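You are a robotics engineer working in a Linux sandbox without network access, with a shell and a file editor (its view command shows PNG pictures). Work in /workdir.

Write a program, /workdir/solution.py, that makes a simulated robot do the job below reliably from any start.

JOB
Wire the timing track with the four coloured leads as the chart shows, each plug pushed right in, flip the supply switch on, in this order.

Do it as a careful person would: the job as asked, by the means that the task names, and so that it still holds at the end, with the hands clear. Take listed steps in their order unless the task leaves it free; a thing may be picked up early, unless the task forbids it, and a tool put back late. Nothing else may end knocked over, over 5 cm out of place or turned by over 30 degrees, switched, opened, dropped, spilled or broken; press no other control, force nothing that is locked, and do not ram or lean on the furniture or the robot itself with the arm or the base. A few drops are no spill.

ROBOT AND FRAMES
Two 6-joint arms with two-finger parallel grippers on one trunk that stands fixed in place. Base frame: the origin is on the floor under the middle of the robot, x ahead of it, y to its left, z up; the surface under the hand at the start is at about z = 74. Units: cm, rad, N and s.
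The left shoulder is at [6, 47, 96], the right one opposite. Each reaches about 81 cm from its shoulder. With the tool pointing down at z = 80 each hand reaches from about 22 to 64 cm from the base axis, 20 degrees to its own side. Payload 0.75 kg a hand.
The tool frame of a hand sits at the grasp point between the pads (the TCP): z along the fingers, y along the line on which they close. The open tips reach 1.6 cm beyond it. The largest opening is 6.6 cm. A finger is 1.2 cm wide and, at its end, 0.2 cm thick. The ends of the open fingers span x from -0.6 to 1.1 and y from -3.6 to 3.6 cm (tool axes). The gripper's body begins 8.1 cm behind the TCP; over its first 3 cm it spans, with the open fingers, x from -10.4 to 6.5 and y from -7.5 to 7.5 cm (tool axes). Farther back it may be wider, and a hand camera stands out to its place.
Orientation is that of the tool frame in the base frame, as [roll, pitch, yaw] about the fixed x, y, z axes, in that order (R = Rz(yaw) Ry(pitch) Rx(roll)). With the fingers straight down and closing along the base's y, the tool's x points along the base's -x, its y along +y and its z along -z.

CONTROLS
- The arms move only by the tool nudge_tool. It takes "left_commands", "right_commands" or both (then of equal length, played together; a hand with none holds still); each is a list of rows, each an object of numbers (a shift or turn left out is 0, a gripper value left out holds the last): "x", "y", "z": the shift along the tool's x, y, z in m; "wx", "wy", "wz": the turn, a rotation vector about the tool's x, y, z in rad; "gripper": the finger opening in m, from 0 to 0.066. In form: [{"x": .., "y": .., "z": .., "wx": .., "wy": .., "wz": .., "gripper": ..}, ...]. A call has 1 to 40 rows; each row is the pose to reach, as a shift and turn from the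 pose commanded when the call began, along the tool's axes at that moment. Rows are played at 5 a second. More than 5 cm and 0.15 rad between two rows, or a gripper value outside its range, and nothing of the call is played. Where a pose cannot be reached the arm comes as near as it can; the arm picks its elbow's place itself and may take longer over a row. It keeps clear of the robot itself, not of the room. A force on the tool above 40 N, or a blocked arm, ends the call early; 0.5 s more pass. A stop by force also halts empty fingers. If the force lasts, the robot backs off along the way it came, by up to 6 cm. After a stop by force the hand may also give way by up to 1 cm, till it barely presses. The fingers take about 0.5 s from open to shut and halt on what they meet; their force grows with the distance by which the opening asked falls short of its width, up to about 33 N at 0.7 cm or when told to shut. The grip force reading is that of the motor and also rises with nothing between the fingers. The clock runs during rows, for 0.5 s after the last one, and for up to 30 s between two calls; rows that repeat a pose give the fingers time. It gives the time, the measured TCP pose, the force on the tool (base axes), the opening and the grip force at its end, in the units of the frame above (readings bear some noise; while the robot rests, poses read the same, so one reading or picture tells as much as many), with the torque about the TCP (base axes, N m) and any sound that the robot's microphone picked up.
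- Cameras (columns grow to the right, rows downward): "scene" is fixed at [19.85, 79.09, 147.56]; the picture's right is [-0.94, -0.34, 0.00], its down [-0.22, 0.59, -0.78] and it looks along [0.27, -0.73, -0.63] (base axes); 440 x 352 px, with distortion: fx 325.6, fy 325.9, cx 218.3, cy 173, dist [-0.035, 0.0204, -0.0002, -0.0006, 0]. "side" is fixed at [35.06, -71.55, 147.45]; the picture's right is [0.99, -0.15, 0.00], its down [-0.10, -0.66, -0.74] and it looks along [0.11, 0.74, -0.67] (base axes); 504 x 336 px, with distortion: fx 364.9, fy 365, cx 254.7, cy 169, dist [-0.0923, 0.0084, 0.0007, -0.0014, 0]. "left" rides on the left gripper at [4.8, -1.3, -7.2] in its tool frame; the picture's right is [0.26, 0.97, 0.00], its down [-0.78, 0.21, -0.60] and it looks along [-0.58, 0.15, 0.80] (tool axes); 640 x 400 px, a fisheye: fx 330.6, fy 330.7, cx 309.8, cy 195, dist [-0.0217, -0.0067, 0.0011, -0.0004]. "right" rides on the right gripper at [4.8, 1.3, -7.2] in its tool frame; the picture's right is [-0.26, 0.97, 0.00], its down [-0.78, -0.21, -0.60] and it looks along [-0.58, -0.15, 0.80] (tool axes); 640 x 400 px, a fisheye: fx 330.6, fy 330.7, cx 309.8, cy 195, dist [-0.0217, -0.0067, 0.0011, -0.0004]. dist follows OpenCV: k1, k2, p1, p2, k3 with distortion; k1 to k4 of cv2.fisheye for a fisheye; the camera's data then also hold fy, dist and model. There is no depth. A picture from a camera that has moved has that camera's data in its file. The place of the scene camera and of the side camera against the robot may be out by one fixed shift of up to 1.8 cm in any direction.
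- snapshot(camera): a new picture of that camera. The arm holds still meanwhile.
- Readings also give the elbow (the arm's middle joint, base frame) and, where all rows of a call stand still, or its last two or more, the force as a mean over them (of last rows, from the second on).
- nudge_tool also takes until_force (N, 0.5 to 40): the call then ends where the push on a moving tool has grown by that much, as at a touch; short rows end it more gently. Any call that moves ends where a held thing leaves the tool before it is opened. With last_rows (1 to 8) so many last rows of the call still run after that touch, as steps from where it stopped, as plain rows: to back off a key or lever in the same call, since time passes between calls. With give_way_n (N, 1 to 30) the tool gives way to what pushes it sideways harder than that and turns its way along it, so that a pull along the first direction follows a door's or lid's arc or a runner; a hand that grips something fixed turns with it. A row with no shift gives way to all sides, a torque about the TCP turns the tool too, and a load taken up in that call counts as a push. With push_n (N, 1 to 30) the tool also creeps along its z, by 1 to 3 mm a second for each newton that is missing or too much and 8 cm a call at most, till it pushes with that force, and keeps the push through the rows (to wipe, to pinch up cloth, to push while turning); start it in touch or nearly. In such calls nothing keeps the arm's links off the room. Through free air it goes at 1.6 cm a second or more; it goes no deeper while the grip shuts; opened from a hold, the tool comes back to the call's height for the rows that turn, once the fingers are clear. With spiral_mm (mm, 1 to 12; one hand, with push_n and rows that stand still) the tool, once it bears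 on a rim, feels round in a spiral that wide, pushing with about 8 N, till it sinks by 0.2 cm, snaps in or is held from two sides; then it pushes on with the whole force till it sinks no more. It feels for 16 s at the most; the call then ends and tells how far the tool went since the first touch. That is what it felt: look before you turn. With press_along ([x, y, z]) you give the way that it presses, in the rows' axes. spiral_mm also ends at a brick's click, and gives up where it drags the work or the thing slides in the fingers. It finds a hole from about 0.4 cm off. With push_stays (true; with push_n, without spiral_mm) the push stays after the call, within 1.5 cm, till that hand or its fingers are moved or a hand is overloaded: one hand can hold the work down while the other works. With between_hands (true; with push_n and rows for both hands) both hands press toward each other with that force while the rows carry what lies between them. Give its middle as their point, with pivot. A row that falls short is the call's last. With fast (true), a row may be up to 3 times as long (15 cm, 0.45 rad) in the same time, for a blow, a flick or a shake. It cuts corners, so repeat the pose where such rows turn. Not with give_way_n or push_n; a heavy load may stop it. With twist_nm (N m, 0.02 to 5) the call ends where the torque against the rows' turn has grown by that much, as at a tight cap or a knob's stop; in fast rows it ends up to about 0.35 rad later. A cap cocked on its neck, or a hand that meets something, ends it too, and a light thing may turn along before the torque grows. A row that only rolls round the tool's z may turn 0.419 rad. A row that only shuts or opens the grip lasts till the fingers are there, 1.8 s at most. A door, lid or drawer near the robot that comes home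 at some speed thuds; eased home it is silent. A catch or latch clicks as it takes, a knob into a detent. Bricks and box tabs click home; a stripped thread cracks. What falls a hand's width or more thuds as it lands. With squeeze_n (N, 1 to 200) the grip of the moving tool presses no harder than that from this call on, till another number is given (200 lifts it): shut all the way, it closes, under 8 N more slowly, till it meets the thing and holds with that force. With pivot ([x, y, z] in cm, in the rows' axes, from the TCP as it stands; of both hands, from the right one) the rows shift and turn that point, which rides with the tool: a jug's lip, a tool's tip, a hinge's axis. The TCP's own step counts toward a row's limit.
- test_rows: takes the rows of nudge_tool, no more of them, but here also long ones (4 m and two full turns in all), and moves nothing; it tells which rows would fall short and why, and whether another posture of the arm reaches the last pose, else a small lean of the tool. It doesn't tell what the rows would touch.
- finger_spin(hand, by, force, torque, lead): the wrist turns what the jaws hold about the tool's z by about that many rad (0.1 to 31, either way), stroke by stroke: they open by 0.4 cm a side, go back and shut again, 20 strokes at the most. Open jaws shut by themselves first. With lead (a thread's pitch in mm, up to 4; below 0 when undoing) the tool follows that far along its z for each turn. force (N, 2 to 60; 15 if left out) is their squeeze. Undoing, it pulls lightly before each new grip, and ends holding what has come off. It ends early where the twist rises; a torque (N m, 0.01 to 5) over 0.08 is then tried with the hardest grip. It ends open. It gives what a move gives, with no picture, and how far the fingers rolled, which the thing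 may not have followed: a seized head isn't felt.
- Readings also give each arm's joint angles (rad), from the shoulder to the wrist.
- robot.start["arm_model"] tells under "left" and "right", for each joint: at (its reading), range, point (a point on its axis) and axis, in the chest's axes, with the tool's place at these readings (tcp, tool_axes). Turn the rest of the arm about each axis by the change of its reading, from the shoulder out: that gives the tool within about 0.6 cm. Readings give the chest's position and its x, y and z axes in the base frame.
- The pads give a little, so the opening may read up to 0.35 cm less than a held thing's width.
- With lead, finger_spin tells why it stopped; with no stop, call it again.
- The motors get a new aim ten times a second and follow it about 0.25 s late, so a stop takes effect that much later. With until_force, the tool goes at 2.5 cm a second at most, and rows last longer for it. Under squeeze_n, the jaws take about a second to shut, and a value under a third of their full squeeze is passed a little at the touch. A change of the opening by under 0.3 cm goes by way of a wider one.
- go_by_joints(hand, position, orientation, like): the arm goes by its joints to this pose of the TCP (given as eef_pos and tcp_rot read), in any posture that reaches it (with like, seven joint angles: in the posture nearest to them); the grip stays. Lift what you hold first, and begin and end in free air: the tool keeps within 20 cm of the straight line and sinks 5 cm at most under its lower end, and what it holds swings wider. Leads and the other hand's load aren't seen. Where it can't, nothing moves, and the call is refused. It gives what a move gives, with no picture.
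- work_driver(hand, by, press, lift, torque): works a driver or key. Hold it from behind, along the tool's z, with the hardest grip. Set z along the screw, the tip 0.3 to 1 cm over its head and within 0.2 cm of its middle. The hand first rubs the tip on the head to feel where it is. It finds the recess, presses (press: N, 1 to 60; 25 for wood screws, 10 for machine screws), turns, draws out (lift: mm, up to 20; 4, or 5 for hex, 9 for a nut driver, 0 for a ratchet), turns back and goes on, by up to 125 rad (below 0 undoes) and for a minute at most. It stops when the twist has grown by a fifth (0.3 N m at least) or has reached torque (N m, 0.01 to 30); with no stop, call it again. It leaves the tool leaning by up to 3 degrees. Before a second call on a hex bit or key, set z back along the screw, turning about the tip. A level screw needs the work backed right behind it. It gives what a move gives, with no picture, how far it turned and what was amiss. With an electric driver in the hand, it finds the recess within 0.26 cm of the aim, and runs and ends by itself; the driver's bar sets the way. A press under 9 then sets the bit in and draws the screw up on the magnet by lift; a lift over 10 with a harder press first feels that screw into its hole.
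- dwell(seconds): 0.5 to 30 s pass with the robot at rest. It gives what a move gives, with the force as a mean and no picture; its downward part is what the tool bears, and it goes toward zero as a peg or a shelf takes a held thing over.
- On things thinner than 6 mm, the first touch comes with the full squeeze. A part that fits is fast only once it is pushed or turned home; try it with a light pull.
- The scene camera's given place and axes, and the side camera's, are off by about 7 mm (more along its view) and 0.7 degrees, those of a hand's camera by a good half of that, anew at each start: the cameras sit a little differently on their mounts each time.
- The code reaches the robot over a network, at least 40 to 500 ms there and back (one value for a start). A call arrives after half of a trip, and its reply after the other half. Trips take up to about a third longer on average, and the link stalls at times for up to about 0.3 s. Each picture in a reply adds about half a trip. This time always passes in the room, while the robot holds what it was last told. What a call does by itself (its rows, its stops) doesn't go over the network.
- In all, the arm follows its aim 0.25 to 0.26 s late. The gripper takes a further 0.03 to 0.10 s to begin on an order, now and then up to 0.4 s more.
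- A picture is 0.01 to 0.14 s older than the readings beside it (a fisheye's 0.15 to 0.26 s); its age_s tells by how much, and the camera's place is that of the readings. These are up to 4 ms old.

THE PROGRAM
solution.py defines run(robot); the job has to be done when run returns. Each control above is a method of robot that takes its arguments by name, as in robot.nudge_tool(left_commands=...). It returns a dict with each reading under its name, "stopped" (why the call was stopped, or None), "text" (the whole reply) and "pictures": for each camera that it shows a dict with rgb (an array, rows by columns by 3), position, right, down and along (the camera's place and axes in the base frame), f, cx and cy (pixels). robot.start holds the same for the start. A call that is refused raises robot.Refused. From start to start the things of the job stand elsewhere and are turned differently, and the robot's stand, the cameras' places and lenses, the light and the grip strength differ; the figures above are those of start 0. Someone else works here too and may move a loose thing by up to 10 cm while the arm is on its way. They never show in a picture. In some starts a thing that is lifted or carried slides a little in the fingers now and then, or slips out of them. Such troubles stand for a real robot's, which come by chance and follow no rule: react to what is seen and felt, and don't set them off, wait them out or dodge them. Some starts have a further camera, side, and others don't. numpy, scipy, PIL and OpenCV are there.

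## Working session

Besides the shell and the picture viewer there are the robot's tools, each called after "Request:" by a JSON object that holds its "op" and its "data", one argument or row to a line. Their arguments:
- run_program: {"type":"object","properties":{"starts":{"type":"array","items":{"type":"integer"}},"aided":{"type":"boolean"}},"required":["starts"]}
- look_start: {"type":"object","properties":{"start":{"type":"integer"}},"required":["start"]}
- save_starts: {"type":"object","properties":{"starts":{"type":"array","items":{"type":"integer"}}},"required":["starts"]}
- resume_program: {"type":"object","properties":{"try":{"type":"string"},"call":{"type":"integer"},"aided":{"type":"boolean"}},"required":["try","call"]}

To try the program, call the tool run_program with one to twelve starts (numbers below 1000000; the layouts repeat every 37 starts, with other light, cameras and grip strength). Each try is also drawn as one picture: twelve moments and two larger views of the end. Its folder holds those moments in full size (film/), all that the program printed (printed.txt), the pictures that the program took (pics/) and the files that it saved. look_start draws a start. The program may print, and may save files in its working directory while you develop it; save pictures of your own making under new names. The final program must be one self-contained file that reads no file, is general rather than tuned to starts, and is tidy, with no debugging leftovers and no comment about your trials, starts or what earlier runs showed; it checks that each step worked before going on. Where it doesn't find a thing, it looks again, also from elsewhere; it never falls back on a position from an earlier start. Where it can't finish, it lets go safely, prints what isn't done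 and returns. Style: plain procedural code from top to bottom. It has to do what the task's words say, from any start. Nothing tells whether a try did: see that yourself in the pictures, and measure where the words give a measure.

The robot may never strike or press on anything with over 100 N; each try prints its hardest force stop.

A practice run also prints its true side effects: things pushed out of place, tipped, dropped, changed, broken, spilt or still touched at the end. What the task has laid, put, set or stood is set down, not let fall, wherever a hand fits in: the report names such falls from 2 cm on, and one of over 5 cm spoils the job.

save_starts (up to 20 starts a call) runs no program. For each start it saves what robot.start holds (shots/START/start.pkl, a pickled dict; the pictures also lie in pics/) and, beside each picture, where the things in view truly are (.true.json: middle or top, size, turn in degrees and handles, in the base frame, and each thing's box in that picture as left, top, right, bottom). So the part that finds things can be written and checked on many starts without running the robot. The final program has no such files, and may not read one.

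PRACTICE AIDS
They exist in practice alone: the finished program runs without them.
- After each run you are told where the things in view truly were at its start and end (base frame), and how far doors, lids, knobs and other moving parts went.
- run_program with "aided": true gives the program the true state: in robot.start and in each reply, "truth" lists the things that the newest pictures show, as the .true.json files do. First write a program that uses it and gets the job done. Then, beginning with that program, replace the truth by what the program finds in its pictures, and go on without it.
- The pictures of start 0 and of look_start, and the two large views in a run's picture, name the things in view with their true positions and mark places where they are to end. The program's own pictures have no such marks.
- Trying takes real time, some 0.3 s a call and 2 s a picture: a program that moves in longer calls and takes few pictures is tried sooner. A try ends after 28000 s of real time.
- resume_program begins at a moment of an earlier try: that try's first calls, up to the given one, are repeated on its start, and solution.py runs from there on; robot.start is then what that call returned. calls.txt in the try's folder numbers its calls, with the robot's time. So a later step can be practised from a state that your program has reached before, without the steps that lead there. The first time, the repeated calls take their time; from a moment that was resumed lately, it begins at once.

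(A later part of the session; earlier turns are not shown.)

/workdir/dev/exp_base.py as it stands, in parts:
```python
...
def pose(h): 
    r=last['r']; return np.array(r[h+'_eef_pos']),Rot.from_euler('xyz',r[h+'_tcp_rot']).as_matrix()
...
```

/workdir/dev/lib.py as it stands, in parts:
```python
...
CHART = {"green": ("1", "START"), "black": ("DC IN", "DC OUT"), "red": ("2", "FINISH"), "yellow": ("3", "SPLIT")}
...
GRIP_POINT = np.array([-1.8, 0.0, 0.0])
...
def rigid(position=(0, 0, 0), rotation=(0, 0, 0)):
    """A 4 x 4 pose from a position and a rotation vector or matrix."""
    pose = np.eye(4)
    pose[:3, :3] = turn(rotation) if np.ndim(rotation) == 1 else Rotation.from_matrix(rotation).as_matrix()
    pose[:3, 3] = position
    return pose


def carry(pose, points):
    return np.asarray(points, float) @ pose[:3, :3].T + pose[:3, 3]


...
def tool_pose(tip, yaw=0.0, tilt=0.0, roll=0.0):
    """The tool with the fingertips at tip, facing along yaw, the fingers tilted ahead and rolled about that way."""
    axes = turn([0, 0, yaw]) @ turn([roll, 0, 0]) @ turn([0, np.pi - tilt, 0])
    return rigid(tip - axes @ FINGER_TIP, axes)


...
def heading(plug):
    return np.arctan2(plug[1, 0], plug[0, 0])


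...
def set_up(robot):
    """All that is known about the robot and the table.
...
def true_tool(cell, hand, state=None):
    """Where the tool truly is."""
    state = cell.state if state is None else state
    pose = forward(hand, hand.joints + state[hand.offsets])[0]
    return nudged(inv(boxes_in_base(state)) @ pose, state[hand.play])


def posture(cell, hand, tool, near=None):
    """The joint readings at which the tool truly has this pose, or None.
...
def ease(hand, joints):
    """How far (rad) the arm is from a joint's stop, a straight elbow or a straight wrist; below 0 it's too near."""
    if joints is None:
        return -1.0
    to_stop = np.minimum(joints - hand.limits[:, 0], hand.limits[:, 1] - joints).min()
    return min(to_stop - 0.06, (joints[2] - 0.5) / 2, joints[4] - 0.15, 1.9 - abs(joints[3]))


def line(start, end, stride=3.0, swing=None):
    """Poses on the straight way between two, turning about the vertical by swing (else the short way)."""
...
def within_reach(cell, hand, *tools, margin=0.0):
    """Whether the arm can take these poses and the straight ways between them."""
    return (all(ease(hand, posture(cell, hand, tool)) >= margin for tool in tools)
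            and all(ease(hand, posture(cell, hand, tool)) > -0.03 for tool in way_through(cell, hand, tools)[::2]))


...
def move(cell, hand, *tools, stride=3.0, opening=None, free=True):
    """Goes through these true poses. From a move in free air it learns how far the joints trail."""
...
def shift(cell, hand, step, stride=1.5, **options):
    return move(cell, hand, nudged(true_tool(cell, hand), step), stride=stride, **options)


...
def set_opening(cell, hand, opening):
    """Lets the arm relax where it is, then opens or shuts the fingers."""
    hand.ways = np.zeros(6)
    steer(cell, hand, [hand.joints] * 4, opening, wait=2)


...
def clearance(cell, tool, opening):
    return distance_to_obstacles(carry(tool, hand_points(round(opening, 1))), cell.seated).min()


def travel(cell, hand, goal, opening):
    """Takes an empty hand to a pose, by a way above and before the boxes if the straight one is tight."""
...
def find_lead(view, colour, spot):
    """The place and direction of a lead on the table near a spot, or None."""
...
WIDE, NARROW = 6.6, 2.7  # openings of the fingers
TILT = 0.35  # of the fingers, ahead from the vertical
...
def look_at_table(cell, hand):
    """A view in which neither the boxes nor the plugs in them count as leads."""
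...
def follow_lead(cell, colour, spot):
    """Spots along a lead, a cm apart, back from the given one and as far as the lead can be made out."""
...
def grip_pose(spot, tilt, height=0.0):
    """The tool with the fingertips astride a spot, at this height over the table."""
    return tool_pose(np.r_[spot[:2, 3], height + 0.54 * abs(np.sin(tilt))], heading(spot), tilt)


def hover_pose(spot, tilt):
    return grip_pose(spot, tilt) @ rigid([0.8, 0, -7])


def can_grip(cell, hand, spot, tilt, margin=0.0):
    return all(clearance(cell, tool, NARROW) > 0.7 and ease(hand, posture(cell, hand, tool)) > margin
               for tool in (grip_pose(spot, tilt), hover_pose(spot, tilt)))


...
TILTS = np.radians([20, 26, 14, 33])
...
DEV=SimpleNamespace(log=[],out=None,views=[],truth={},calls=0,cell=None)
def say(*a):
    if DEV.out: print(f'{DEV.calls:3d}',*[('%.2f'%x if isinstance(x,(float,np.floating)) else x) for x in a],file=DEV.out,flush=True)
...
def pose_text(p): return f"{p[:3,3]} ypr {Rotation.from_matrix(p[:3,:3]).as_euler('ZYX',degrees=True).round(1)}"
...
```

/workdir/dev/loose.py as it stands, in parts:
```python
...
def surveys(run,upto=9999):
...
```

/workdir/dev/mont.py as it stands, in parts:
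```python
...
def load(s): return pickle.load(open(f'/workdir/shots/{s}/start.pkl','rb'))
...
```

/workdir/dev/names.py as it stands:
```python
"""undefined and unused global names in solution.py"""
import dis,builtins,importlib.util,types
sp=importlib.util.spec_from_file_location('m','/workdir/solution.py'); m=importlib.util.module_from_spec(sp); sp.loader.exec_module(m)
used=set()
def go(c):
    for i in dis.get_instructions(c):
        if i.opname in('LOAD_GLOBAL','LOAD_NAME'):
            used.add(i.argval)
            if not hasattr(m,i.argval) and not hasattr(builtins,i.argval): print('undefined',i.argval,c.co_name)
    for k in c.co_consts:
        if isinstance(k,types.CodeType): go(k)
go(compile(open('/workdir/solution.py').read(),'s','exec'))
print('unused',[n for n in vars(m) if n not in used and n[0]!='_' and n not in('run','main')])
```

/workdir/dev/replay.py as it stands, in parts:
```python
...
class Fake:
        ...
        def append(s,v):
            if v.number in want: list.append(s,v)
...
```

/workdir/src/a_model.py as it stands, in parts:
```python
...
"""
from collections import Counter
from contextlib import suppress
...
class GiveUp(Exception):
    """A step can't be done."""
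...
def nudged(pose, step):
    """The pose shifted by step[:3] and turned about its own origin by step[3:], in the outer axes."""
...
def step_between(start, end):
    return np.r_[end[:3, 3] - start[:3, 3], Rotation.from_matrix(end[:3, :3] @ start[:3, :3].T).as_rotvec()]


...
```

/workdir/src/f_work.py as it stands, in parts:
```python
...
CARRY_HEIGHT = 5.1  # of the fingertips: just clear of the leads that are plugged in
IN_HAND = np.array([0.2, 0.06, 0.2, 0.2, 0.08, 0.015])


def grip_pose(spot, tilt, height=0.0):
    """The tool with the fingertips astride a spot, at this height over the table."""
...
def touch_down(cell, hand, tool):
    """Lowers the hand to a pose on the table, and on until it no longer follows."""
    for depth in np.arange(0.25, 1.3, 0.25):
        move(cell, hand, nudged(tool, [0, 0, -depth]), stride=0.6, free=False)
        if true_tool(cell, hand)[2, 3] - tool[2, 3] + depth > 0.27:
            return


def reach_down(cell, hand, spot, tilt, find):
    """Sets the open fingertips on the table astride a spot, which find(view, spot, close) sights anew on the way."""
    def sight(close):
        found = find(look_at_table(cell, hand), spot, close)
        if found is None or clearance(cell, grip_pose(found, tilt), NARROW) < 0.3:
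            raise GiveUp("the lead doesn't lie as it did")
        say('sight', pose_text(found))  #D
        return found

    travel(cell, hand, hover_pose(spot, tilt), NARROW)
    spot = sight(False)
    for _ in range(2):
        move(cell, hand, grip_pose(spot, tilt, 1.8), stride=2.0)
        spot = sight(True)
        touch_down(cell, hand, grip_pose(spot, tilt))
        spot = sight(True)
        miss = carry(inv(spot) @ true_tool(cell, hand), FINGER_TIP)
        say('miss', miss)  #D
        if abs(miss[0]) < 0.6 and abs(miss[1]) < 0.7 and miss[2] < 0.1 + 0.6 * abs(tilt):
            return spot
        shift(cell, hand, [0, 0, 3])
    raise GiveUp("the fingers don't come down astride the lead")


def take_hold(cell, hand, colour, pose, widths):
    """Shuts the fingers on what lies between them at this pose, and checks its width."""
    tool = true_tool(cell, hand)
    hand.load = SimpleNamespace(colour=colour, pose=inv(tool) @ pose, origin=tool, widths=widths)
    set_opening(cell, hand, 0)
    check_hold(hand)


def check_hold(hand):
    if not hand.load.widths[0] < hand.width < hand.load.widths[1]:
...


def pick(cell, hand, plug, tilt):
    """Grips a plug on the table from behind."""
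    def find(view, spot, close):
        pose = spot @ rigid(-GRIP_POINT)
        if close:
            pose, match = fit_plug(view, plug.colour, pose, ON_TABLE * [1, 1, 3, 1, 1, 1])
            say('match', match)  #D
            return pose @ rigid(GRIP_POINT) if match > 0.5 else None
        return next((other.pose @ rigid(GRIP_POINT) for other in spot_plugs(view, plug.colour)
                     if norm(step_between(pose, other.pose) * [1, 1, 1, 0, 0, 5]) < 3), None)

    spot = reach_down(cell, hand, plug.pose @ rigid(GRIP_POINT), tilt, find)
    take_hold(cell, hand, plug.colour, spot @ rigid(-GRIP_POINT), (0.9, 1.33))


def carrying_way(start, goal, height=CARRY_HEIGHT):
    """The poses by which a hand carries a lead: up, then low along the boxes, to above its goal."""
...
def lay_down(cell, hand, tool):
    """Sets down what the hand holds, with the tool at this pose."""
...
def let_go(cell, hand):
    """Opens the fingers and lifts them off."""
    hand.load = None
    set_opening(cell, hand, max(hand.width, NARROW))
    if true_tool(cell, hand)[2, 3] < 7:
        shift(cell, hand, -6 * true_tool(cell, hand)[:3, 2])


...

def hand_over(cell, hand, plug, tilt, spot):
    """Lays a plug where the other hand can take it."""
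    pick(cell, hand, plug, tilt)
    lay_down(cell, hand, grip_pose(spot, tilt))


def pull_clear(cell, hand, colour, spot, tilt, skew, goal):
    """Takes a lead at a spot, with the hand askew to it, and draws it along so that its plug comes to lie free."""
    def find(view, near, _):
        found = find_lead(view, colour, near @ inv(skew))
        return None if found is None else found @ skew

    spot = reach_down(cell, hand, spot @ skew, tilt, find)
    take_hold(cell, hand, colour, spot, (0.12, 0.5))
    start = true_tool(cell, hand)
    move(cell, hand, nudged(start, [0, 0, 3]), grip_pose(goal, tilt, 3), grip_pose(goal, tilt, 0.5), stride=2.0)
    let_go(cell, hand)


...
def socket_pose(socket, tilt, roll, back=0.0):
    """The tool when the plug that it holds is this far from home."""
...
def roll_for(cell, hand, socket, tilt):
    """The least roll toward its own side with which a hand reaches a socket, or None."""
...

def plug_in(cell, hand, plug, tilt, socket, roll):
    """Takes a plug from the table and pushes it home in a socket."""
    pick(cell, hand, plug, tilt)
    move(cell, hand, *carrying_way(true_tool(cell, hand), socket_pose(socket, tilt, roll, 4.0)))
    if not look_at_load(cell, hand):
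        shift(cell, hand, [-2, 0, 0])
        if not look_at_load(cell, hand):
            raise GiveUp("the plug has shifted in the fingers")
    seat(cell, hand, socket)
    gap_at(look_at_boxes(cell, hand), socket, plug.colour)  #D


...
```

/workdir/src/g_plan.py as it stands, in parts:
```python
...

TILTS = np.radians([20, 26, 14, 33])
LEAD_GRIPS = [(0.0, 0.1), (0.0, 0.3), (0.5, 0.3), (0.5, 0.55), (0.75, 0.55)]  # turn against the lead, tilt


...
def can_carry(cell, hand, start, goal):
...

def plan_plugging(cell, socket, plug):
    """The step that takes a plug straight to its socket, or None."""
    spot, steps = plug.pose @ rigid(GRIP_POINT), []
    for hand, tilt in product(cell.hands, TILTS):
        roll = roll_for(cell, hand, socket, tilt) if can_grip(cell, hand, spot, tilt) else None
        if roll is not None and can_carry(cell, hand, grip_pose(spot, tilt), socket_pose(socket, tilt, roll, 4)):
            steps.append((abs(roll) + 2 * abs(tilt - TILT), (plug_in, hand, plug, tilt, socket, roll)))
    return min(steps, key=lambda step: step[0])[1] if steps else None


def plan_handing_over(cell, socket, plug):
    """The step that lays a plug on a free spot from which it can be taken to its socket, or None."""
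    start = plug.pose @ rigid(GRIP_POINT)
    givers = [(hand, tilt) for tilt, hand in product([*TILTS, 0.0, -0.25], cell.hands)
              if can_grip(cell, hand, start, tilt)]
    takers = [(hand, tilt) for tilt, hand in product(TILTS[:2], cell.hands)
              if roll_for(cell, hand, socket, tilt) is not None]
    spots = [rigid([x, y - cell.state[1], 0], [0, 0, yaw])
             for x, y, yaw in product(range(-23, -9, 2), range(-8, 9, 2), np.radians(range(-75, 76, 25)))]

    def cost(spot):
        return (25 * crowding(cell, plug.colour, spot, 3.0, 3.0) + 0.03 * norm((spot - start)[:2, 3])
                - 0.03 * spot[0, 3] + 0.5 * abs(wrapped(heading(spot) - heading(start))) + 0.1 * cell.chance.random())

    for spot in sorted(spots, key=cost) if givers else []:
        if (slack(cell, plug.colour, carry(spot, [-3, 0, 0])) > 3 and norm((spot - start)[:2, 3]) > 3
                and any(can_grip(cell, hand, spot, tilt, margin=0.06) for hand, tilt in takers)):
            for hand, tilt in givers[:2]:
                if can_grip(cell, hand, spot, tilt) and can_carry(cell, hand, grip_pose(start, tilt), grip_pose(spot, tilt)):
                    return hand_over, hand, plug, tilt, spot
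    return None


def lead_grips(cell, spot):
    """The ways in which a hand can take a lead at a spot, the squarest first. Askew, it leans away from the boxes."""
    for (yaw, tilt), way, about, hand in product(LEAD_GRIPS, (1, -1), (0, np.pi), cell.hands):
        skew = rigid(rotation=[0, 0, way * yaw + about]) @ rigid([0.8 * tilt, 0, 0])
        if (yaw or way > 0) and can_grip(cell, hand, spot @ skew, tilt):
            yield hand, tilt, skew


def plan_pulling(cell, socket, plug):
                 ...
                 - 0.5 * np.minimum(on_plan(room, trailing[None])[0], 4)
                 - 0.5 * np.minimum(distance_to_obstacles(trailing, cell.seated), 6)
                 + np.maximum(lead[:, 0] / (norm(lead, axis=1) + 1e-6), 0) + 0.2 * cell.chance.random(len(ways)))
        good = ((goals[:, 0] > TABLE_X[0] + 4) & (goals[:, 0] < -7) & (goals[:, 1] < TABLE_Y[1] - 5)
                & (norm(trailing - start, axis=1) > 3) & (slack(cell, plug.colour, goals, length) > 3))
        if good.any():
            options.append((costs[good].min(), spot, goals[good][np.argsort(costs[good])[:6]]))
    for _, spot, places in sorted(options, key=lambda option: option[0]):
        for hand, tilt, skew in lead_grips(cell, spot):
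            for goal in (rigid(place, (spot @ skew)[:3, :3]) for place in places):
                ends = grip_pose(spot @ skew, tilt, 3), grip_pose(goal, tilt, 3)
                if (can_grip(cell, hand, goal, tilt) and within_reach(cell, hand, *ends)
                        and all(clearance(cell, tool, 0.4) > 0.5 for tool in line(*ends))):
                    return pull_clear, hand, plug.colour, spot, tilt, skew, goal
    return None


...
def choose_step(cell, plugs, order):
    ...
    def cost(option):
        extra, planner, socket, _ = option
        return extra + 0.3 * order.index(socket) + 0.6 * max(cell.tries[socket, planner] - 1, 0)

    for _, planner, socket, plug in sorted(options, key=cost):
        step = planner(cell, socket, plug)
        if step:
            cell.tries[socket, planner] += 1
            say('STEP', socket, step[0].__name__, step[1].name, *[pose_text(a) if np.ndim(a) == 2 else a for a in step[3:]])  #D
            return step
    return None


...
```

View /workdir/view/a.png

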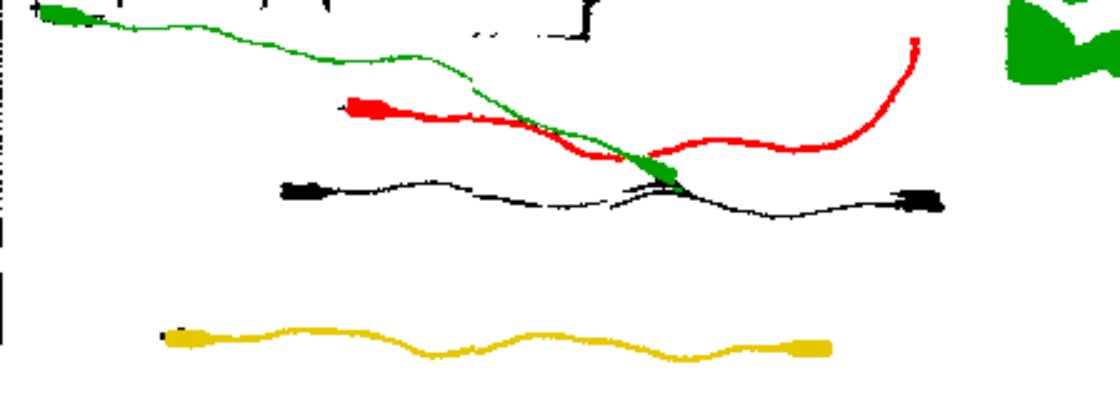

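```bash
cd /workdir/dev; cat t6.py | head -40; cat > t7.py <<'E'
from loose import *
for i,cell,sv in surveys('009_start26',100):
    DEV.out=None; plugs=sv()
    if i<97: continue
    g=[p for p in plugs if p.colour=='green' and p.pose[1,3]>40][0]
    sp=follow_lead(cell,'green',g.pose@rigid([-3.9,0,0]))
    h=cell.hands[0]
    for k in (3,4,5,6,7,15,16):
      spot=sp[k]; print(k,pose_text(spot))
      for (yaw,tilt),(way,about) in product([(0.5,.3),(.5,.55),(.75,.55),(1,.55)],((-1,0),(1,np.pi))):
        skew = rigid(rotation=[0, 0, way * yaw + about]) @ rigid([0.8 * tilt, 0, 0])
        s=spot@skew
        print('   ',yaw,tilt,way,['%.2f %.2f'%(clearance(cell, tool, NARROW),ease(h, posture(cell, h, tool))) for tool in (grip_pose(s, tilt), hover_pose(s, tilt))])
E
python3 t7.py
```

```text
import lib; from lib import *; from mont import *; import json
from scipy.interpolate import CubicSpline
for s in range(37):
    st=load(s); cell=set_up(SimpleNamespace(start=st))
    T={(t['name'],tuple(t['centre'])):t for c in st['pictures'] for t in json.load(open(f'../shots/{s}/pics/000_{c}.true.json'))['things']}.values()
    sw=[t for t in T if 'switch' in t['name']][0]['centre']; O=np.array([sw[0]-4.1,sw[1],74]); cell.state[:3]=O
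    for c in CHART:
        P=sorted([t for t in T if t['name']==c+' plug'],key=lambda t:t['centre'][1]); M=[t for t in T if t['name']==c+' lead']
        if len(P)<2: continue
        poses=[rigid(t['centre']-O,[0,0,np.radians(t['yaw']+k)])@rigid([1.25,0,0]) for t,k in zip(P,(-90,90))]
        tails=[carry(p,[-3.9,0,0]) for p in poses]; m=M[0]['centre']-O
        cs=CubicSpline([tails[0][1],m[1],tails[1][1]],[tails[0][0],m[0],tails[1][0]],bc_type=[(1,1/np.tan(heading(p))) for p in poses])
        for p,t,sg in zip(poses,tails,(1,-1)):
            if any(can_grip(cell,h,p@rigid(GRIP_POINT),ti) for h in cell.hands for ti in (*TILTS,0,-.25)): continue
            row=[]
            for opts in (list(product((0,.25,-.25),(.1,.3),(0,))),list(product((0,),(.1,.3,.55),(0,.5,-.5,.75,-.75))),list(product((0,.2,-.2),(.1,.55),(0,.6,-.6)))):
                for L in range(2,40):
                    y=t[1]+sg*L; spot=rigid([cs(y),y,.2],[0,0,np.arctan2(1,cs(y,1))])
                    if any(can_grip(cell,h,spot@rigid(rotation=[0,0,a+k]),ti,r) for r,ti,k in opts for a in(0,np.pi) for h in cell.hands): break
                row.append(L)
            print(s,c,carry(p,GRIP_POINT).round(1),'%.0f'%np.degrees(heading(p)),row)
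3 [ 0.23 47.11  0.2 ] ypr [80.6  0.   0. ]
    0.5 0.3 -1 ['0.08 0.46', '1.90 0.57']
    0.5 0.3 1 ['0.00 0.46', '0.35 0.57']
    0.5 0.55 -1 ['0.00 0.45', '2.12 0.60']
    0.5 0.55 1 ['0.00 0.45', '0.62 0.60']
    0.75 0.55 -1 ['0.50 0.37', '3.18 0.47']
    0.75 0.55 1 ['0.00 0.37', '1.67 0.47']
    1 0.55 -1 ['0.97 0.20', '4.21 0.28']
    1 0.55 1 ['0.00 0.19', '2.70 0.27']
4 [ 0.22 46.11  0.2 ] ypr [89.2  0.   0. ]
    0.5 0.3 -1 ['0.00 0.43', '1.05 0.53']
    0.5 0.3 1 ['0.00 0.47', '0.82 0.60']
    0.5 0.55 -1 ['0.00 0.40', '1.39 0.53']
    0.5 0.55 1 ['0.00 0.43', '1.27 0.53']
    0.75 0.55 -1 ['0.00 0.46', '2.43 0.61']
    0.75 0.55 1 ['0.00 0.25', '2.31 0.34']
    1 0.55 -1 ['0.29 0.32', '3.40 0.41']
    1 0.55 1 ['0.00 0.08', '3.29 0.14']
5 [ 0.2  45.11  0.2 ] ypr [89.2  0.   0. ]
    0.5 0.3 -1 ['0.00 0.42', '0.89 0.52']
    0.5 0.3 1 ['0.00 0.47', '0.85 0.60']
    0.5 0.55 -1 ['0.00 0.39', '1.40 0.52']
    0.5 0.55 1 ['0.00 0.42', '1.28 0.52']
    0.75 0.55 -1 ['0.00 0.45', '2.44 0.61']
    0.75 0.55 1 ['0.00 0.24', '2.33 0.32']
    1 0.55 -1 ['0.00 0.34', '3.41 0.43']
    1 0.55 1 ['0.00 0.06', '3.30 0.13']
6 [ 0.29 44.11  0.2 ] ypr [94.9  0.   0. ]
    0.5 0.3 -1 ['0.00 0.40', '0.53 0.49']
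    0.5 0.3 1 ['0.00 0.44', '1.33 0.55']
    0.5 0.55 -1 ['0.00 0.36', '0.90 0.46']
    0.5 0.55 1 ['0.00 0.34', '1.62 0.43']
    0.75 0.55 -1 ['0.00 0.42', '1.95 0.56']
    0.75 0.55 1 ['0.00 0.16', '2.65 0.23']
    1 0.55 -1 ['0.00 0.42', '2.95 0.53']
    1 0.55 1 ['0.46 -0.01', '3.64 0.04']
7 [ 0.38 43.11  0.2 ] ypr [94.9  0.   0. ]
    0.5 0.3 -1 ['0.00 0.39', '0.45 0.47']
    0.5 0.3 1 ['0.00 0.44', '1.70 0.55']
    0.5 0.55 -1 ['0.00 0.34', '0.81 0.45']
    0.5 0.55 1 ['0.00 0.33', '1.80 0.42']
    0.75 0.55 -1 ['0.00 0.41', '1.86 0.55']
    0.75 0.55 1 ['0.00 0.15', '2.81 0.22']
    1 0.55 -1 ['0.00 0.44', '2.87 0.55']
    1 0.55 1 ['0.96 -0.02', '3.86 0.03']
15 [-1.27 35.32  0.2 ] ypr [77.7  0.   0. ]
    0.5 0.3 -1 ['0.07 0.38', '1.80 0.48']
    0.5 0.3 1 ['0.00 0.43', '1.59 0.56']
    0.5 0.55 -1 ['0.00 0.36', '2.23 0.48']
    0.5 0.55 1 ['0.00 0.44', '1.80 0.54']
    0.75 0.55 -1 ['0.23 0.42', '3.26 0.58']
    0.75 0.55 1 ['0.00 0.26', '2.97 0.34']
    1 0.55 -1 ['0.67 0.35', '4.25 0.44']
    1 0.55 1 ['0.38 0.08', '4.00 0.14']
16 [-1.53 34.36  0.2 ] ypr [74.9  0.   0. ]
    0.5 0.3 -1 ['0.42 0.38', '1.63 0.48']
    0.5 0.3 1 ['0.00 0.43', '1.71 0.55']
    0.5 0.55 -1 ['0.00 0.36', '2.68 0.49']
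    0.5 0.55 1 ['0.00 0.44', '1.74 0.57']
    0.75 0.55 -1 ['0.00 0.42', '3.65 0.58']
    0.75 0.55 1 ['0.00 0.28', '3.02 0.37']
    1 0.55 -1 ['0.72 0.33', '4.46 0.42']
    1 0.55 1 ['0.49 0.11', '4.06 0.17']
```

```bash
cd /workdir/dev; cat > t6.py <<'E'
import lib; from lib import *; from mont import *; import json
from scipy.interpolate import CubicSpline
def ok(cell,h,spot,yaw,tilt,roll,w,thr):
    T=tool_pose(np.r_[spot[:2,3],.54*abs(np.sin(tilt))+w/2*abs(np.sin(roll))],heading(spot)+yaw,tilt,roll)
    return all(clearance(cell,t,w)>thr and ease(h,posture(cell,h,t))>0 for t in (T,T@rigid([.8,0,-7])))
SETS={'square1.6':[(0,t,0,1.6) for t in (.1,.3)],
 'skew.5':[(k,t,0,2.2) for k in(.5,-.5) for t in (.3,.55)],
 'skew.75':[(k,t,0,2.7) for k in(.75,-.75) for t in (.4,.55,.7)],
 'roll.25':[(0,.1,r,1.6) for r in(.25,-.25)],
 'roll.45':[(0,.1,r,1.6) for r in(.45,-.45)],
 'roll.45n':[(0,.1,r,1.2) for r in(.45,-.45)]}
print(list(SETS))
for s in range(37):
    st=load(s); cell=set_up(SimpleNamespace(start=st))
    T={(t['name'],tuple(t['centre'])):t for c in st['pictures'] for t in json.load(open(f'../shots/{s}/pics/000_{c}.true.json'))['things']}.values()
    sw=[t for t in T if 'switch' in t['name']][0]['centre']; O=np.array([sw[0]-4.1,sw[1],74]); cell.state[:3]=O
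    for c in CHART:
        P=sorted([t for t in T if t['name']==c+' plug'],key=lambda t:t['centre'][1]); M=[t for t in T if t['name']==c+' lead']
        if len(P)<2: continue
        poses=[rigid(t['centre']-O,[0,0,np.radians(t['yaw']+k)])@rigid([1.25,0,0]) for t,k in zip(P,(-90,90))]
        tails=[carry(p,[-3.9,0,0]) for p in poses]; m=M[0]['centre']-O
        cs=CubicSpline([tails[0][1],m[1],tails[1][1]],[tails[0][0],m[0],tails[1][0]],bc_type=[(1,1/np.tan(heading(p))) for p in poses])
        for p,t,sg in zip(poses,tails,(1,-1)):
            if any(can_grip(cell,h,p@rigid(GRIP_POINT),ti) for h in cell.hands for ti in (*TILTS,0,-.25)): continue
            row=[]
            for opts in SETS.values():
                for L in range(2,40):
                    y=t[1]+sg*L; spot=rigid([cs(y),y,.2],[0,0,np.arctan2(1,cs(y,1))])
                    if any(ok(cell,h,spot,a+k,ti,r,w,.45) for k,ti,r,w in opts for a in(0,np.pi) for h in cell.hands): break
                row.append(L)
            d=[any(ok(cell,h,p@rigid(GRIP_POINT),0,ti,sg2*r,2.3,.45) for h in cell.hands for ti in TILTS for sg2 in(1,-1)) for r in (0,.2,.4)]
            print(s,c,carry(p,GRIP_POINT)[:2].round(1),'%.0f'%np.degrees(heading(p)),row,'direct',np.int_(d))
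E
python3 t6.py
```

```text
['square1.6', 'skew.5', 'skew.75', 'roll.25', 'roll.45', 'roll.45n']
3 green [-2.1 -5.3] -80 [10, 2, 2, 2, 2, 2] direct [0 0 1]
4 green [-2.  45.9] 81 [2, 2, 2, 2, 2, 2] direct [0 1 1]
6 green [ -0.4 -15.5] -83 [4, 2, 2, 2, 2, 2] direct [0 0 1]
6 green [-3.6 33.9] 88 [24, 2, 2, 2, 2, 2] direct [0 1 1]
9 green [-1.1 49.7] 84 [13, 2, 2, 2, 2, 2] direct [0 1 1]
10 green [-2.1 50.5] 81 [2, 2, 2, 2, 2, 2] direct [0 1 1]
12 green [-0.9 36. ] 88 [22, 2, 2, 15, 7, 2] direct [0 0 1]
13 green [-4.2  0.9] -84 [2, 2, 2, 2, 2, 2] direct [0 1 1]
14 green [-3.9 -2.5] -79 [5, 2, 2, 2, 2, 2] direct [0 1 1]
16 green [-2.6 51.8] 84 [2, 2, 2, 2, 2, 2] direct [1 1 1]
17 green [-2.7 -2.7] -80 [18, 2, 2, 2, 2, 2] direct [0 1 1]
17 red [-0.4 50.8] 79 [7, 2, 2, 2, 2, 2] direct [0 0 1]
18 green [-4.   0.7] -99 [29, 2, 2, 2, 2, 2] direct [0 1 1]
19 green [-2.8 -1.8] -99 [17, 13, 7, 12, 2, 2] direct [0 0 1]
19 red [ 0.6 33.9] 56 [8, 2, 2, 4, 2, 2] direct [0 0 0]
20 green [-1.2 51.8] 71 [2, 2, 2, 2, 2, 2] direct [0 1 1]
21 green [  0.  -11.3] -84 [27, 4, 2, 2, 2, 2] direct [0 0 0]
23 red [-1.5 44.9] 85 [26, 2, 2, 2, 2, 2] direct [0 1 1]
24 green [ 0.2 44. ] 79 [29, 7, 5, 4, 2, 2] direct [0 0 0]
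25 green [-1.5  2.7] -87 [39, 27, 3, 3, 2, 2] direct [0 0 0]
25 green [-2.  52.2] 89 [3, 2, 2, 2, 2, 2] direct [0 1 1]
25 red [-4.4 33.5] 91 [2, 2, 2, 2, 2, 2] direct [1 1 1]
26 green [ 0.6 52.8] 80 [32, 3, 2, 5, 2, 2] direct [0 0 0]
27 green [-0.1 41.9] 85 [39, 8, 7, 4, 2, 2] direct [0 0 0]
29 red [-3.  -3.7] -86 [10, 2, 2, 2, 2, 2] direct [0 1 1]
32 green [-2.4 -5.2] -81 [9, 2, 2, 2, 2, 2] direct [0 0 1]
33 green [-2.4 36.8] 78 [2, 2, 2, 2, 2, 2] direct [0 1 1]
34 green [-2.9 -0.1] -91 [6, 6, 2, 2, 2, 2] direct [0 0 1]
34 green [-1.6 49.4] 89 [39, 2, 2, 2, 2, 2] direct [0 1 1]
36 green [-1.8 44.9] 84 [4, 2, 2, 2, 2, 2] direct [0 1 1]
```

```bash
cd /workdir; cat > /tmp/ed.py <<'E'
import re
def sub(f,a,b,n=1):
    s=open(f).read(); assert s.count(a)>=1,(f,a); assert n!=1 or s.count(a)==1,(f,a,s.count(a)); open(f,'w').write(s.replace(a,b))
def fn(f,name,new):
    s=open(f).read(); m=re.search(r'^def '+name+r'\(.*?(?=^\S|\Z)',s[s.index('def '+name+'('):].replace('\ndef','\n\x01ef'),re.S|re.M)
    i=s.index('def '+name+'('); m=re.search(r'\n\n\n|\Z',s[i:]); j=i+m.start()
    open(f,'w').write(s[:i]+new.strip('\n')+s[j:] if new else s[:i]+s[j+3:])
E
cp /tmp/ed.py dev/ed.py; cat > /tmp/e1.py <<'E'
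import sys; sys.path.insert(0,'/workdir/dev'); from ed import *
sub('src/a_model.py','from collections import Counter','from collections import Counter, namedtuple')
f='src/f_work.py'
sub(f,'''IN_HAND = np.array([0.2, 0.06, 0.2, 0.2, 0.08, 0.015])
''','''IN_HAND = np.array([0.2, 0.06, 0.2, 0.2, 0.08, 0.015])
# How the fingers stand over a plug or lead: tilted ahead, rolled about it, turned against it, how open, how far ahead.
Grip = namedtuple("Grip", "tilt roll skew opening ahead", defaults=(0.0, 0.0, NARROW, 0.0))
''')
fn(f,'grip_pose','''
def grip_pose(spot, grip, height=0.0):
    """The tool with the fingertips astride a spot, the lower one at this height over the table."""
    height += 0.54 * abs(np.sin(grip.tilt)) + grip.opening / 2 * abs(np.sin(grip.roll))
    return (rigid([*spot[:2, 3], height], [0, 0, heading(spot) + grip.skew])
            @ tool_pose(np.array([grip.ahead, 0.45 * grip.roll, 0]), 0.0, grip.tilt, grip.roll))
''')
fn(f,'hover_pose','''
def hover_pose(spot, grip):
    return grip_pose(spot, grip) @ rigid([0.8, 0, -7])
''')
fn(f,'can_grip','''
def can_grip(cell, hand, spot, grip, margin=0.0):
    return all(clearance(cell, tool, grip.opening) > 0.55 and ease(hand, posture(cell, hand, tool)) > margin
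               for tool in (grip_pose(spot, grip), hover_pose(spot, grip)))
''')
fn(f,'reach_down','''
def reach_down(cell, hand, spot, grip, find):
    """Sets the open fingertips on the table astride a spot, which find(view, spot, close) sights anew on the way."""
    def sight(close):
        found = find(look_at_table(cell, hand), spot, close)
        if found is None or clearance(cell, grip_pose(found, grip), grip.opening) < 0.2:
            say('lost', found is None or clearance(cell, grip_pose(found, grip), grip.opening))  #D
            raise GiveUp("the lead doesn't lie as it did")
        say('sight', pose_text(found))  #D
        return found

    travel(cell, hand, hover_pose(spot, grip), NARROW)
    spot = sight(False)
    for _ in range(2):
        move(cell, hand, grip_pose(spot, grip, 1.8), stride=2.0, opening=grip.opening)
        spot = sight(True)
        touch_down(cell, hand, grip_pose(spot, grip))
        spot = sight(True)
        miss = step_between(grip_pose(spot, grip), true_tool(cell, hand))[:3] @ spot[:3, :3]
        say('miss', miss)  #D
        if all(abs(miss) < [0.6, 0.26 * grip.opening, 0.6]):
            return spot
        shift(cell, hand, [0, 0, 3])
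    raise GiveUp("the fingers don't come down astride the lead")
''')
fn(f,'take_hold','''
def take_hold(cell, hand, colour, pose, grip, widths):
    """Shuts the fingers on what lies between them at this pose, and checks its width. Rolled, they sink as they shut."""
    if grip.roll:
        sink = 0.3 + (grip.opening - widths[1]) / 2 * abs(np.sin(grip.roll))
        shift(cell, hand, [0, 0, -sink], 0.15, opening=widths[1] + 0.25, free=False)
    tool = true_tool(cell, hand)
    hand.load = SimpleNamespace(colour=colour, pose=inv(tool) @ pose, origin=tool, widths=widths)
    set_opening(cell, hand, 0)
    check_hold(hand)
''')
sub(f,'def pick(cell, hand, plug, tilt):','def pick(cell, hand, plug, grip):')
sub(f,'''rigid(GRIP_POINT), tilt, find)
    take_hold(cell, hand, plug.colour, spot @ rigid(-GRIP_POINT), (0.9, 1.33))''','''rigid(GRIP_POINT), grip, find)
    take_hold(cell, hand, plug.colour, spot @ rigid(-GRIP_POINT), grip, (0.9, 1.33))''')
fn(f,'hand_over','''
def lay_aside(cell, hand, plug, grip, spot):
    """Lays a plug where it's easier to take, or where the other hand can take it."""
    pick(cell, hand, plug, grip)
    lay_down(cell, hand, grip_pose(spot, Grip(grip.tilt)))
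''')
fn(f,'pull_clear','''
def pull_clear(cell, hand, colour, spot, grip, goal):
    """Takes a lead at a spot and draws it along, so that its plug comes to lie free."""
    spot = reach_down(cell, hand, spot, grip, lambda view, near, _: find_lead(view, colour, near))
    take_hold(cell, hand, colour, spot, grip, (0.12, 0.5))
    start = true_tool(cell, hand)
    move(cell, hand, nudged(start, [0, 0, 2.5]), grip_pose(goal, grip, 2.5), grip_pose(goal, grip, 0.5), stride=2.0)
    let_go(cell, hand)
''')
sub(f,'''def plug_in(cell, hand, plug, tilt, socket, roll):
    """Takes a plug from the table and pushes it home in a socket."""
    pick(cell, hand, plug, tilt)
    move(cell, hand, *carrying_way(true_tool(cell, hand), socket_pose(socket, tilt, roll, 4.0)))''','''def plug_in(cell, hand, plug, grip, socket, roll):
    """Takes a plug from the table and pushes it home in a socket."""
    pick(cell, hand, plug, grip)
    move(cell, hand, *carrying_way(true_tool(cell, hand), socket_pose(socket, grip.tilt, roll, 4.0)))''')
sub(f,"set_opening(cell, hand, max(hand.width, NARROW))","set_opening(cell, hand, max(hand.width, min(hand.width + 1.3, NARROW)))")
f='src/g_plan.py'
sub(f,'''TILTS = np.radians([20, 26, 14, 33])
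LEAD_GRIPS = [(0.0, 0.1), (0.0, 0.3), (0.5, 0.3), (0.5, 0.55), (0.75, 0.55)]  # turn against the lead, tilt
''','''TILTS = [0.35, 0.45, 0.25, 0.57]
# Grips, the surest first. Rolled or askew, a hand leans away from the boxes.
FIRM_GRIPS = [Grip(tilt, roll, opening=2.3 if roll else NARROW) for roll in (0, 0.2, -0.2) for tilt in TILTS]
LIGHT_GRIPS = [Grip(0.0), Grip(-0.25), Grip(0.15, 0.4, opening=2.3), Grip(0.15, -0.4, opening=2.3)]
LEAD_GRIPS = [Grip(tilt, way * roll, way * skew + about, opening, 0.8 * tilt)
              for tilt, roll, skew, opening in ((0.1, 0, 0, 2.0), (0.3, 0, 0, 2.0), (0.1, 0.25, 0, 1.6), (0.45, 0, 0.5, 2.2),
                                                (0.1, 0.45, 0, 1.4), (0.6, 0, 0.75, NARROW), (0.1, 0.5, 0, 1.1))
              for way in ((1, -1) if roll or skew else (1,)) for about in (0, np.pi)]
''')
fn(f,'plan_plugging','''
def plan_plugging(cell, socket, plug):
    """The step that takes a plug straight to its socket, or None."""
    spot, steps = plug.pose @ rigid(GRIP_POINT), []
    for hand, tilt in product(cell.hands, TILTS):
        grip = next((grip for grip in FIRM_GRIPS if grip.tilt == tilt and can_grip(cell, hand, spot, grip)), None)
        roll = grip and roll_for(cell, hand, socket, tilt)
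        if roll is not None and can_carry(cell, hand, grip_pose(spot, grip), socket_pose(socket, tilt, roll, 4)):
            steps.append((abs(roll) + abs(grip.roll) + 2 * abs(tilt - TILT), (plug_in, hand, plug, grip, socket, roll)))
    return min(steps, key=lambda step: step[0])[1] if steps else None
''')
sub(f,'plan_handing_over','plan_laying_aside',0)
sub(f,'''    givers = [(hand, tilt) for tilt, hand in product([*TILTS, 0.0, -0.25], cell.hands)
              if can_grip(cell, hand, start, tilt)]
    takers = [(hand, tilt) for tilt''','''    givers = [(hand, grip) for grip, hand in product(FIRM_GRIPS + LIGHT_GRIPS, cell.hands)
              if can_grip(cell, hand, start, grip)]
    takers = [(hand, Grip(tilt)) for tilt''')
sub(f,'''                and any(can_grip(cell, hand, spot, tilt, margin=0.06) for hand, tilt in takers)):
            for hand, tilt in givers[:2]:
                if can_grip(cell, hand, spot, tilt) and can_carry(cell, hand, grip_pose(start, tilt), grip_pose(spot, tilt)):
                    return hand_over, hand, plug, tilt, spot''','''                and any(can_grip(cell, hand, spot, grip, margin=0.06) for hand, grip in takers)):
            for hand, grip in givers[:2]:
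                if (can_grip(cell, hand, spot, Grip(grip.tilt))
                        and can_carry(cell, hand, grip_pose(start, grip), grip_pose(spot, Grip(grip.tilt)))):
                    return lay_aside, hand, plug, grip, spot''')
fn(f,'lead_grips','')
sub(f,'''        for hand, tilt, skew in lead_grips(cell, spot):
            for goal in (rigid(place, (spot @ skew)[:3, :3]) for place in places):
                ends = grip_pose(spot @ skew, tilt, 3), grip_pose(goal, tilt, 3)
                if (can_grip(cell, hand, goal, tilt) and within_reach(cell, hand, *ends)
                        and all(clearance(cell, tool, 0.4) > 0.5 for tool in line(*ends))):
                    return pull_clear, hand, plug.colour, spot, tilt, skew, goal''','''        for grip, hand in product(LEAD_GRIPS, cell.hands):
            for goal in (rigid(place, spot[:3, :3]) for place in places if can_grip(cell, hand, spot, grip)):
                ends = grip_pose(spot, grip, 2.5), grip_pose(goal, grip, 2.5)
                if (can_grip(cell, hand, goal, grip) and within_reach(cell, hand, *ends)
                        and all(clearance(cell, tool, 0.4) > 0.5 for tool in line(*ends))):
                    return pull_clear, hand, plug.colour, spot, grip, goal''')
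sub(f,"*[pose_text(a) if np.ndim(a) == 2 else a for a in step[3:]]","*[pose_text(a) if np.ndim(a) == 2 else np.array(a) for a in step[3:]]")
E
python3 /tmp/e1.py; dev/build.sh; python3 dev/names.py; cd dev; python3 loose.py 009_start26
```

```text
unused []
22 r[ -7. -13.]0.00 r[-5. 36.]0.01 b[-13.  36.]0.00 y[-26.  -9.]0.00 y[-25.  44.]0.01 g[-10.   3.]0.02 g[ 1. 54.]0.02 b[-14. -18.]0.03 b[-1. 17.]0.00
 22 STEP START pull_clear left [-0.75 38.45  0.2 ] ypr [71.  0.  0.] [ 0.6   0.   -0.75  2.7   0.48] [-14.75  36.45   0.2 ] ypr [71.  0.  0.]
   t 0.5 2.8
59 y[-25.  -8.]0.00 r[-5. 36.]0.00 y[-24.  44.]0.00 r[ -7. -13.]0.00 g[-9.  4.]0.00 g[ 1. 54.]0.03 b[-13.  36.]0.00 b[-13. -18.]0.00
 59 STEP START pull_clear left [-0.72 38.45  0.2 ] ypr [71.8  0.   0. ] [ 0.6   0.   -0.75  2.7   0.48] [-14.72  36.45   0.2 ] ypr [71.8  0.   0. ]
   t 0.4 2.7
97 y[-25.  -9.]0.00 r[-6. 30.]0.01 y[-25.  44.]0.01 g[ 1. 54.]0.03 b[-13.  35.]0.00 b[-14. -18.]0.00 g[-12.   2.]0.22
 97 STEP 1 pull_clear left [-4.36 19.65  0.2 ] ypr [-139.3    0.     0. ] [0.3  0.   3.14 2.   0.24] [-24.36  37.65   0.2 ] ypr [-139.3    0.     0. ]
   t 0.4 0.3
121 y[-26.  -9.]0.00 y[-25.  44.]0.00 b[-13.  36.]0.00 r[-6. 31.]0.01 g[ 1. 54.]0.02 b[-14. -18.]0.10 g[-12.   2.]0.21 b[-2. 10.]0.01 b[-1. 17.]0.00
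121 STEP 1 pull_clear left [-4.61 19.72  0.2 ] ypr [-120.8    0.     0. ] [0.1  0.25 0.   1.6  0.08] [-14.61  31.72   0.2 ] ypr [-120.8    0.     0. ]
   t 0.5 0.4
146 y[-26.  -9.]0.00 r[-6. 30.]0.01 y[-25.  44.]0.01 b[-14. -18.]0.10 g[ 1. 54.]0.03 b[-13.  35.]0.00 g[-12.   3.]0.18 b[-2. 10.]0.01 b[-1.  3.]0.00
146 STEP START pull_clear left [ 0.2  46.24  0.2 ] ypr [90.  0.  0.] [ 0.1  -0.45  0.    1.4   0.08] [-13.8   48.24   0.2 ] ypr [90.  0.  0.]
   t 0.5 0.4
170 y[-26.  -9.]0.00 r[-6. 30.]0.00 y[-25.  44.]0.02 b[-14. -18.]0.06 g[ 1. 54.]0.03 b[-13.  36.]0.00 g[-12.   3.]0.16 b[-0. 10.]0.03
170 STEP 2 plug_in left [0.25 0.   0.   2.7  0.  ] 2 -0.0
   t 0.4 0.6
196 y[-26.  -9.]0.00 r[-6. 31.]0.01 b[-13.  36.]0.00 y[-25.  44.]0.01 b[-14. -18.]0.04 g[ 1. 54.]0.02 g[-12.   2.]0.17 b[1. 9.]0.01
196 STEP 2 plug_in left [0.25 0.   0.   2.7  0.  ] 2 -0.0
   t 0.4 0.6
['START', 'FINISH', '1', '2', 'DC OUT', 'DC IN', 'SPLIT', '3']
```

Request:
{"op": "run_program", "data": {
  "starts": [42,63]
}}

```text
start 42: the program ran to its end; ended at 1001 s after 708 calls; force stops 0; side effects: yellow lead a on the floor; yellow lead b on the floor; picture: runs/011_start42/film.png
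truly, at the start (base frame, cm): yellow lead middle [21.9, -5.8, 74.2]; yellow plug middle [24.1, 18.9, 74.6], turned -15.0 degrees; yellow plug middle [21.2, -30.7, 74.6], turned -7.0 degrees; black lead middle [27.5, 6.3, 74.2]; black plug middle [27.4, 31.0, 74.6], turned 0.0 degrees; black plug middle [25.9, -18.3, 74.6], turned -12.0 degrees; red lead middle [36.1, -1.8, 74.2]; red plug middle [36.2, 23.4, 74.6], turned 0.0 degrees; red plug middle [35.9, -27.1, 74.6], turned 0.0 degrees; green lead middle [42.7, 2.0, 74.2]; green plug middle [42.0, 27.2, 74.6], turned 2.0 degrees; green plug middle [43.5, -23.3, 74.6], turned 2.0 degrees; supply switch middle [54.1, -13.0, 81.5], turned to -12.0 degrees (shut -12.0, open 12.0)
truly, at the end (base frame, cm): yellow lead middle [16.8, -55.1, 0.3]; yellow plug middle [22.2, -79.7, 0.7], turned -171.0 degrees; yellow plug middle [11.5, -30.6, 0.7], turned -166.0 degrees; black lead middle [35.8, -4.9, 75.7]; black plug middle [48.5, 0.8, 77.9], turned -85.0 degrees; black plug middle [48.4, -13.0, 78.0], turned 89.0 degrees; red lead middle [41.0, -8.9, 75.7]; red plug middle [48.6, 10.4, 78.0], turned -87.0 degrees; red plug middle [50.2, -27.5, 78.0], turned 90.0 degrees; green lead middle [37.1, 26.8, 75.8]; green plug middle [50.2, 38.0, 78.0], turned -90.0 degrees; green plug middle [48.6, 15.2, 78.0], turned -89.0 degrees; supply switch middle [54.1, -13.0, 81.5], turned to -12.0 degrees (shut -12.0, open 12.0); playmat middle [53.5, -43.3, 76.0], its own corners [[46.8, -34.4, 74.5], [45.1, -51.7, 74.5], [57.9, -49.3, 74.5], [58.8, -34.4, 74.5]], 27% lying open; mat tray middle [53.5, -43.5, 75.7], turned -90.0 degrees
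truly, parts that move: supply switch turns from -12 (shut) to 12 (open) degrees: -12 at the start, -12 to -12 on the way, -12 at the end
Not done: a plug can't be found, reached or pushed in ['3', 'SPLIT']

start 63: the program ran to its end; ended at 1204 s after 688 calls; force stops 0; side effects: none; picture: runs/011_start63/film.png
truly, at the start (base frame, cm): yellow lead middle [30.2, 10.1, 74.2]; yellow plug middle [30.3, 35.3, 74.6], turned 0.0 degrees; yellow plug middle [30.1, -15.2, 74.6], turned 0.0 degrees; black lead middle [41.8, 1.1, 74.2]; black plug middle [41.9, 26.1, 74.6], turned 0.0 degrees; black plug middle [41.6, -24.0, 74.6], turned 0.0 degrees; red lead middle [47.9, 4.4, 74.2]; red plug middle [49.3, 27.6, 74.6], turned -33.0 degrees; red plug middle [48.5, -19.6, 74.6], turned -15.0 degrees; green lead middle [52.5, 20.5, 74.3]; green plug middle [55.7, 45.3, 74.6], turned -10.0 degrees; green plug middle [46.3, -3.4, 74.6], turned -20.0 degrees; supply switch middle [59.1, -8.0, 81.5], turned to -12.0 degrees (shut -12.0, open 12.0)
truly, at the end (base frame, cm): yellow lead middle [40.3, 14.5, 75.3]; yellow plug middle [55.2, 31.5, 78.0], turned -89.0 degrees; yellow plug middle [35.9, -9.5, 74.6], turned 5.0 degrees; black lead middle [45.0, 14.5, 75.2]; black plug middle [41.3, 32.7, 74.7], turned 142.0 degrees; black plug middle [43.3, 2.5, 75.1], turned 100.0 degrees; red lead middle [46.2, -3.9, 75.6]; red plug middle [53.6, 15.4, 78.0], turned -89.0 degrees; red plug middle [55.2, -22.5, 78.0], turned 91.0 degrees; green lead middle [45.7, 28.3, 76.0]; green plug middle [55.2, 43.0, 78.0], turned 93.0 degrees; green plug middle [53.7, 20.2, 78.0], turned -92.0 degrees; supply switch middle [59.1, -8.0, 81.5], turned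 to -12.0 degrees (shut -12.0, open 12.0); playmat middle [58.5, -38.3, 76.0], its own corners [[51.8, -29.4, 74.5], [50.2, -46.7, 74.5], [62.9, -44.3, 74.5], [63.9, -29.4, 74.5]], 27% lying open; mat tray middle [58.5, -38.5, 75.7], turned -90.0 degrees
truly, parts that move: supply switch turns from -12 (shut) to 12 (open) degrees: -12 at the start, -12 to -12 on the way, -12 at the end
Not done: dev limit ['3', 'DC IN', 'DC OUT']
```

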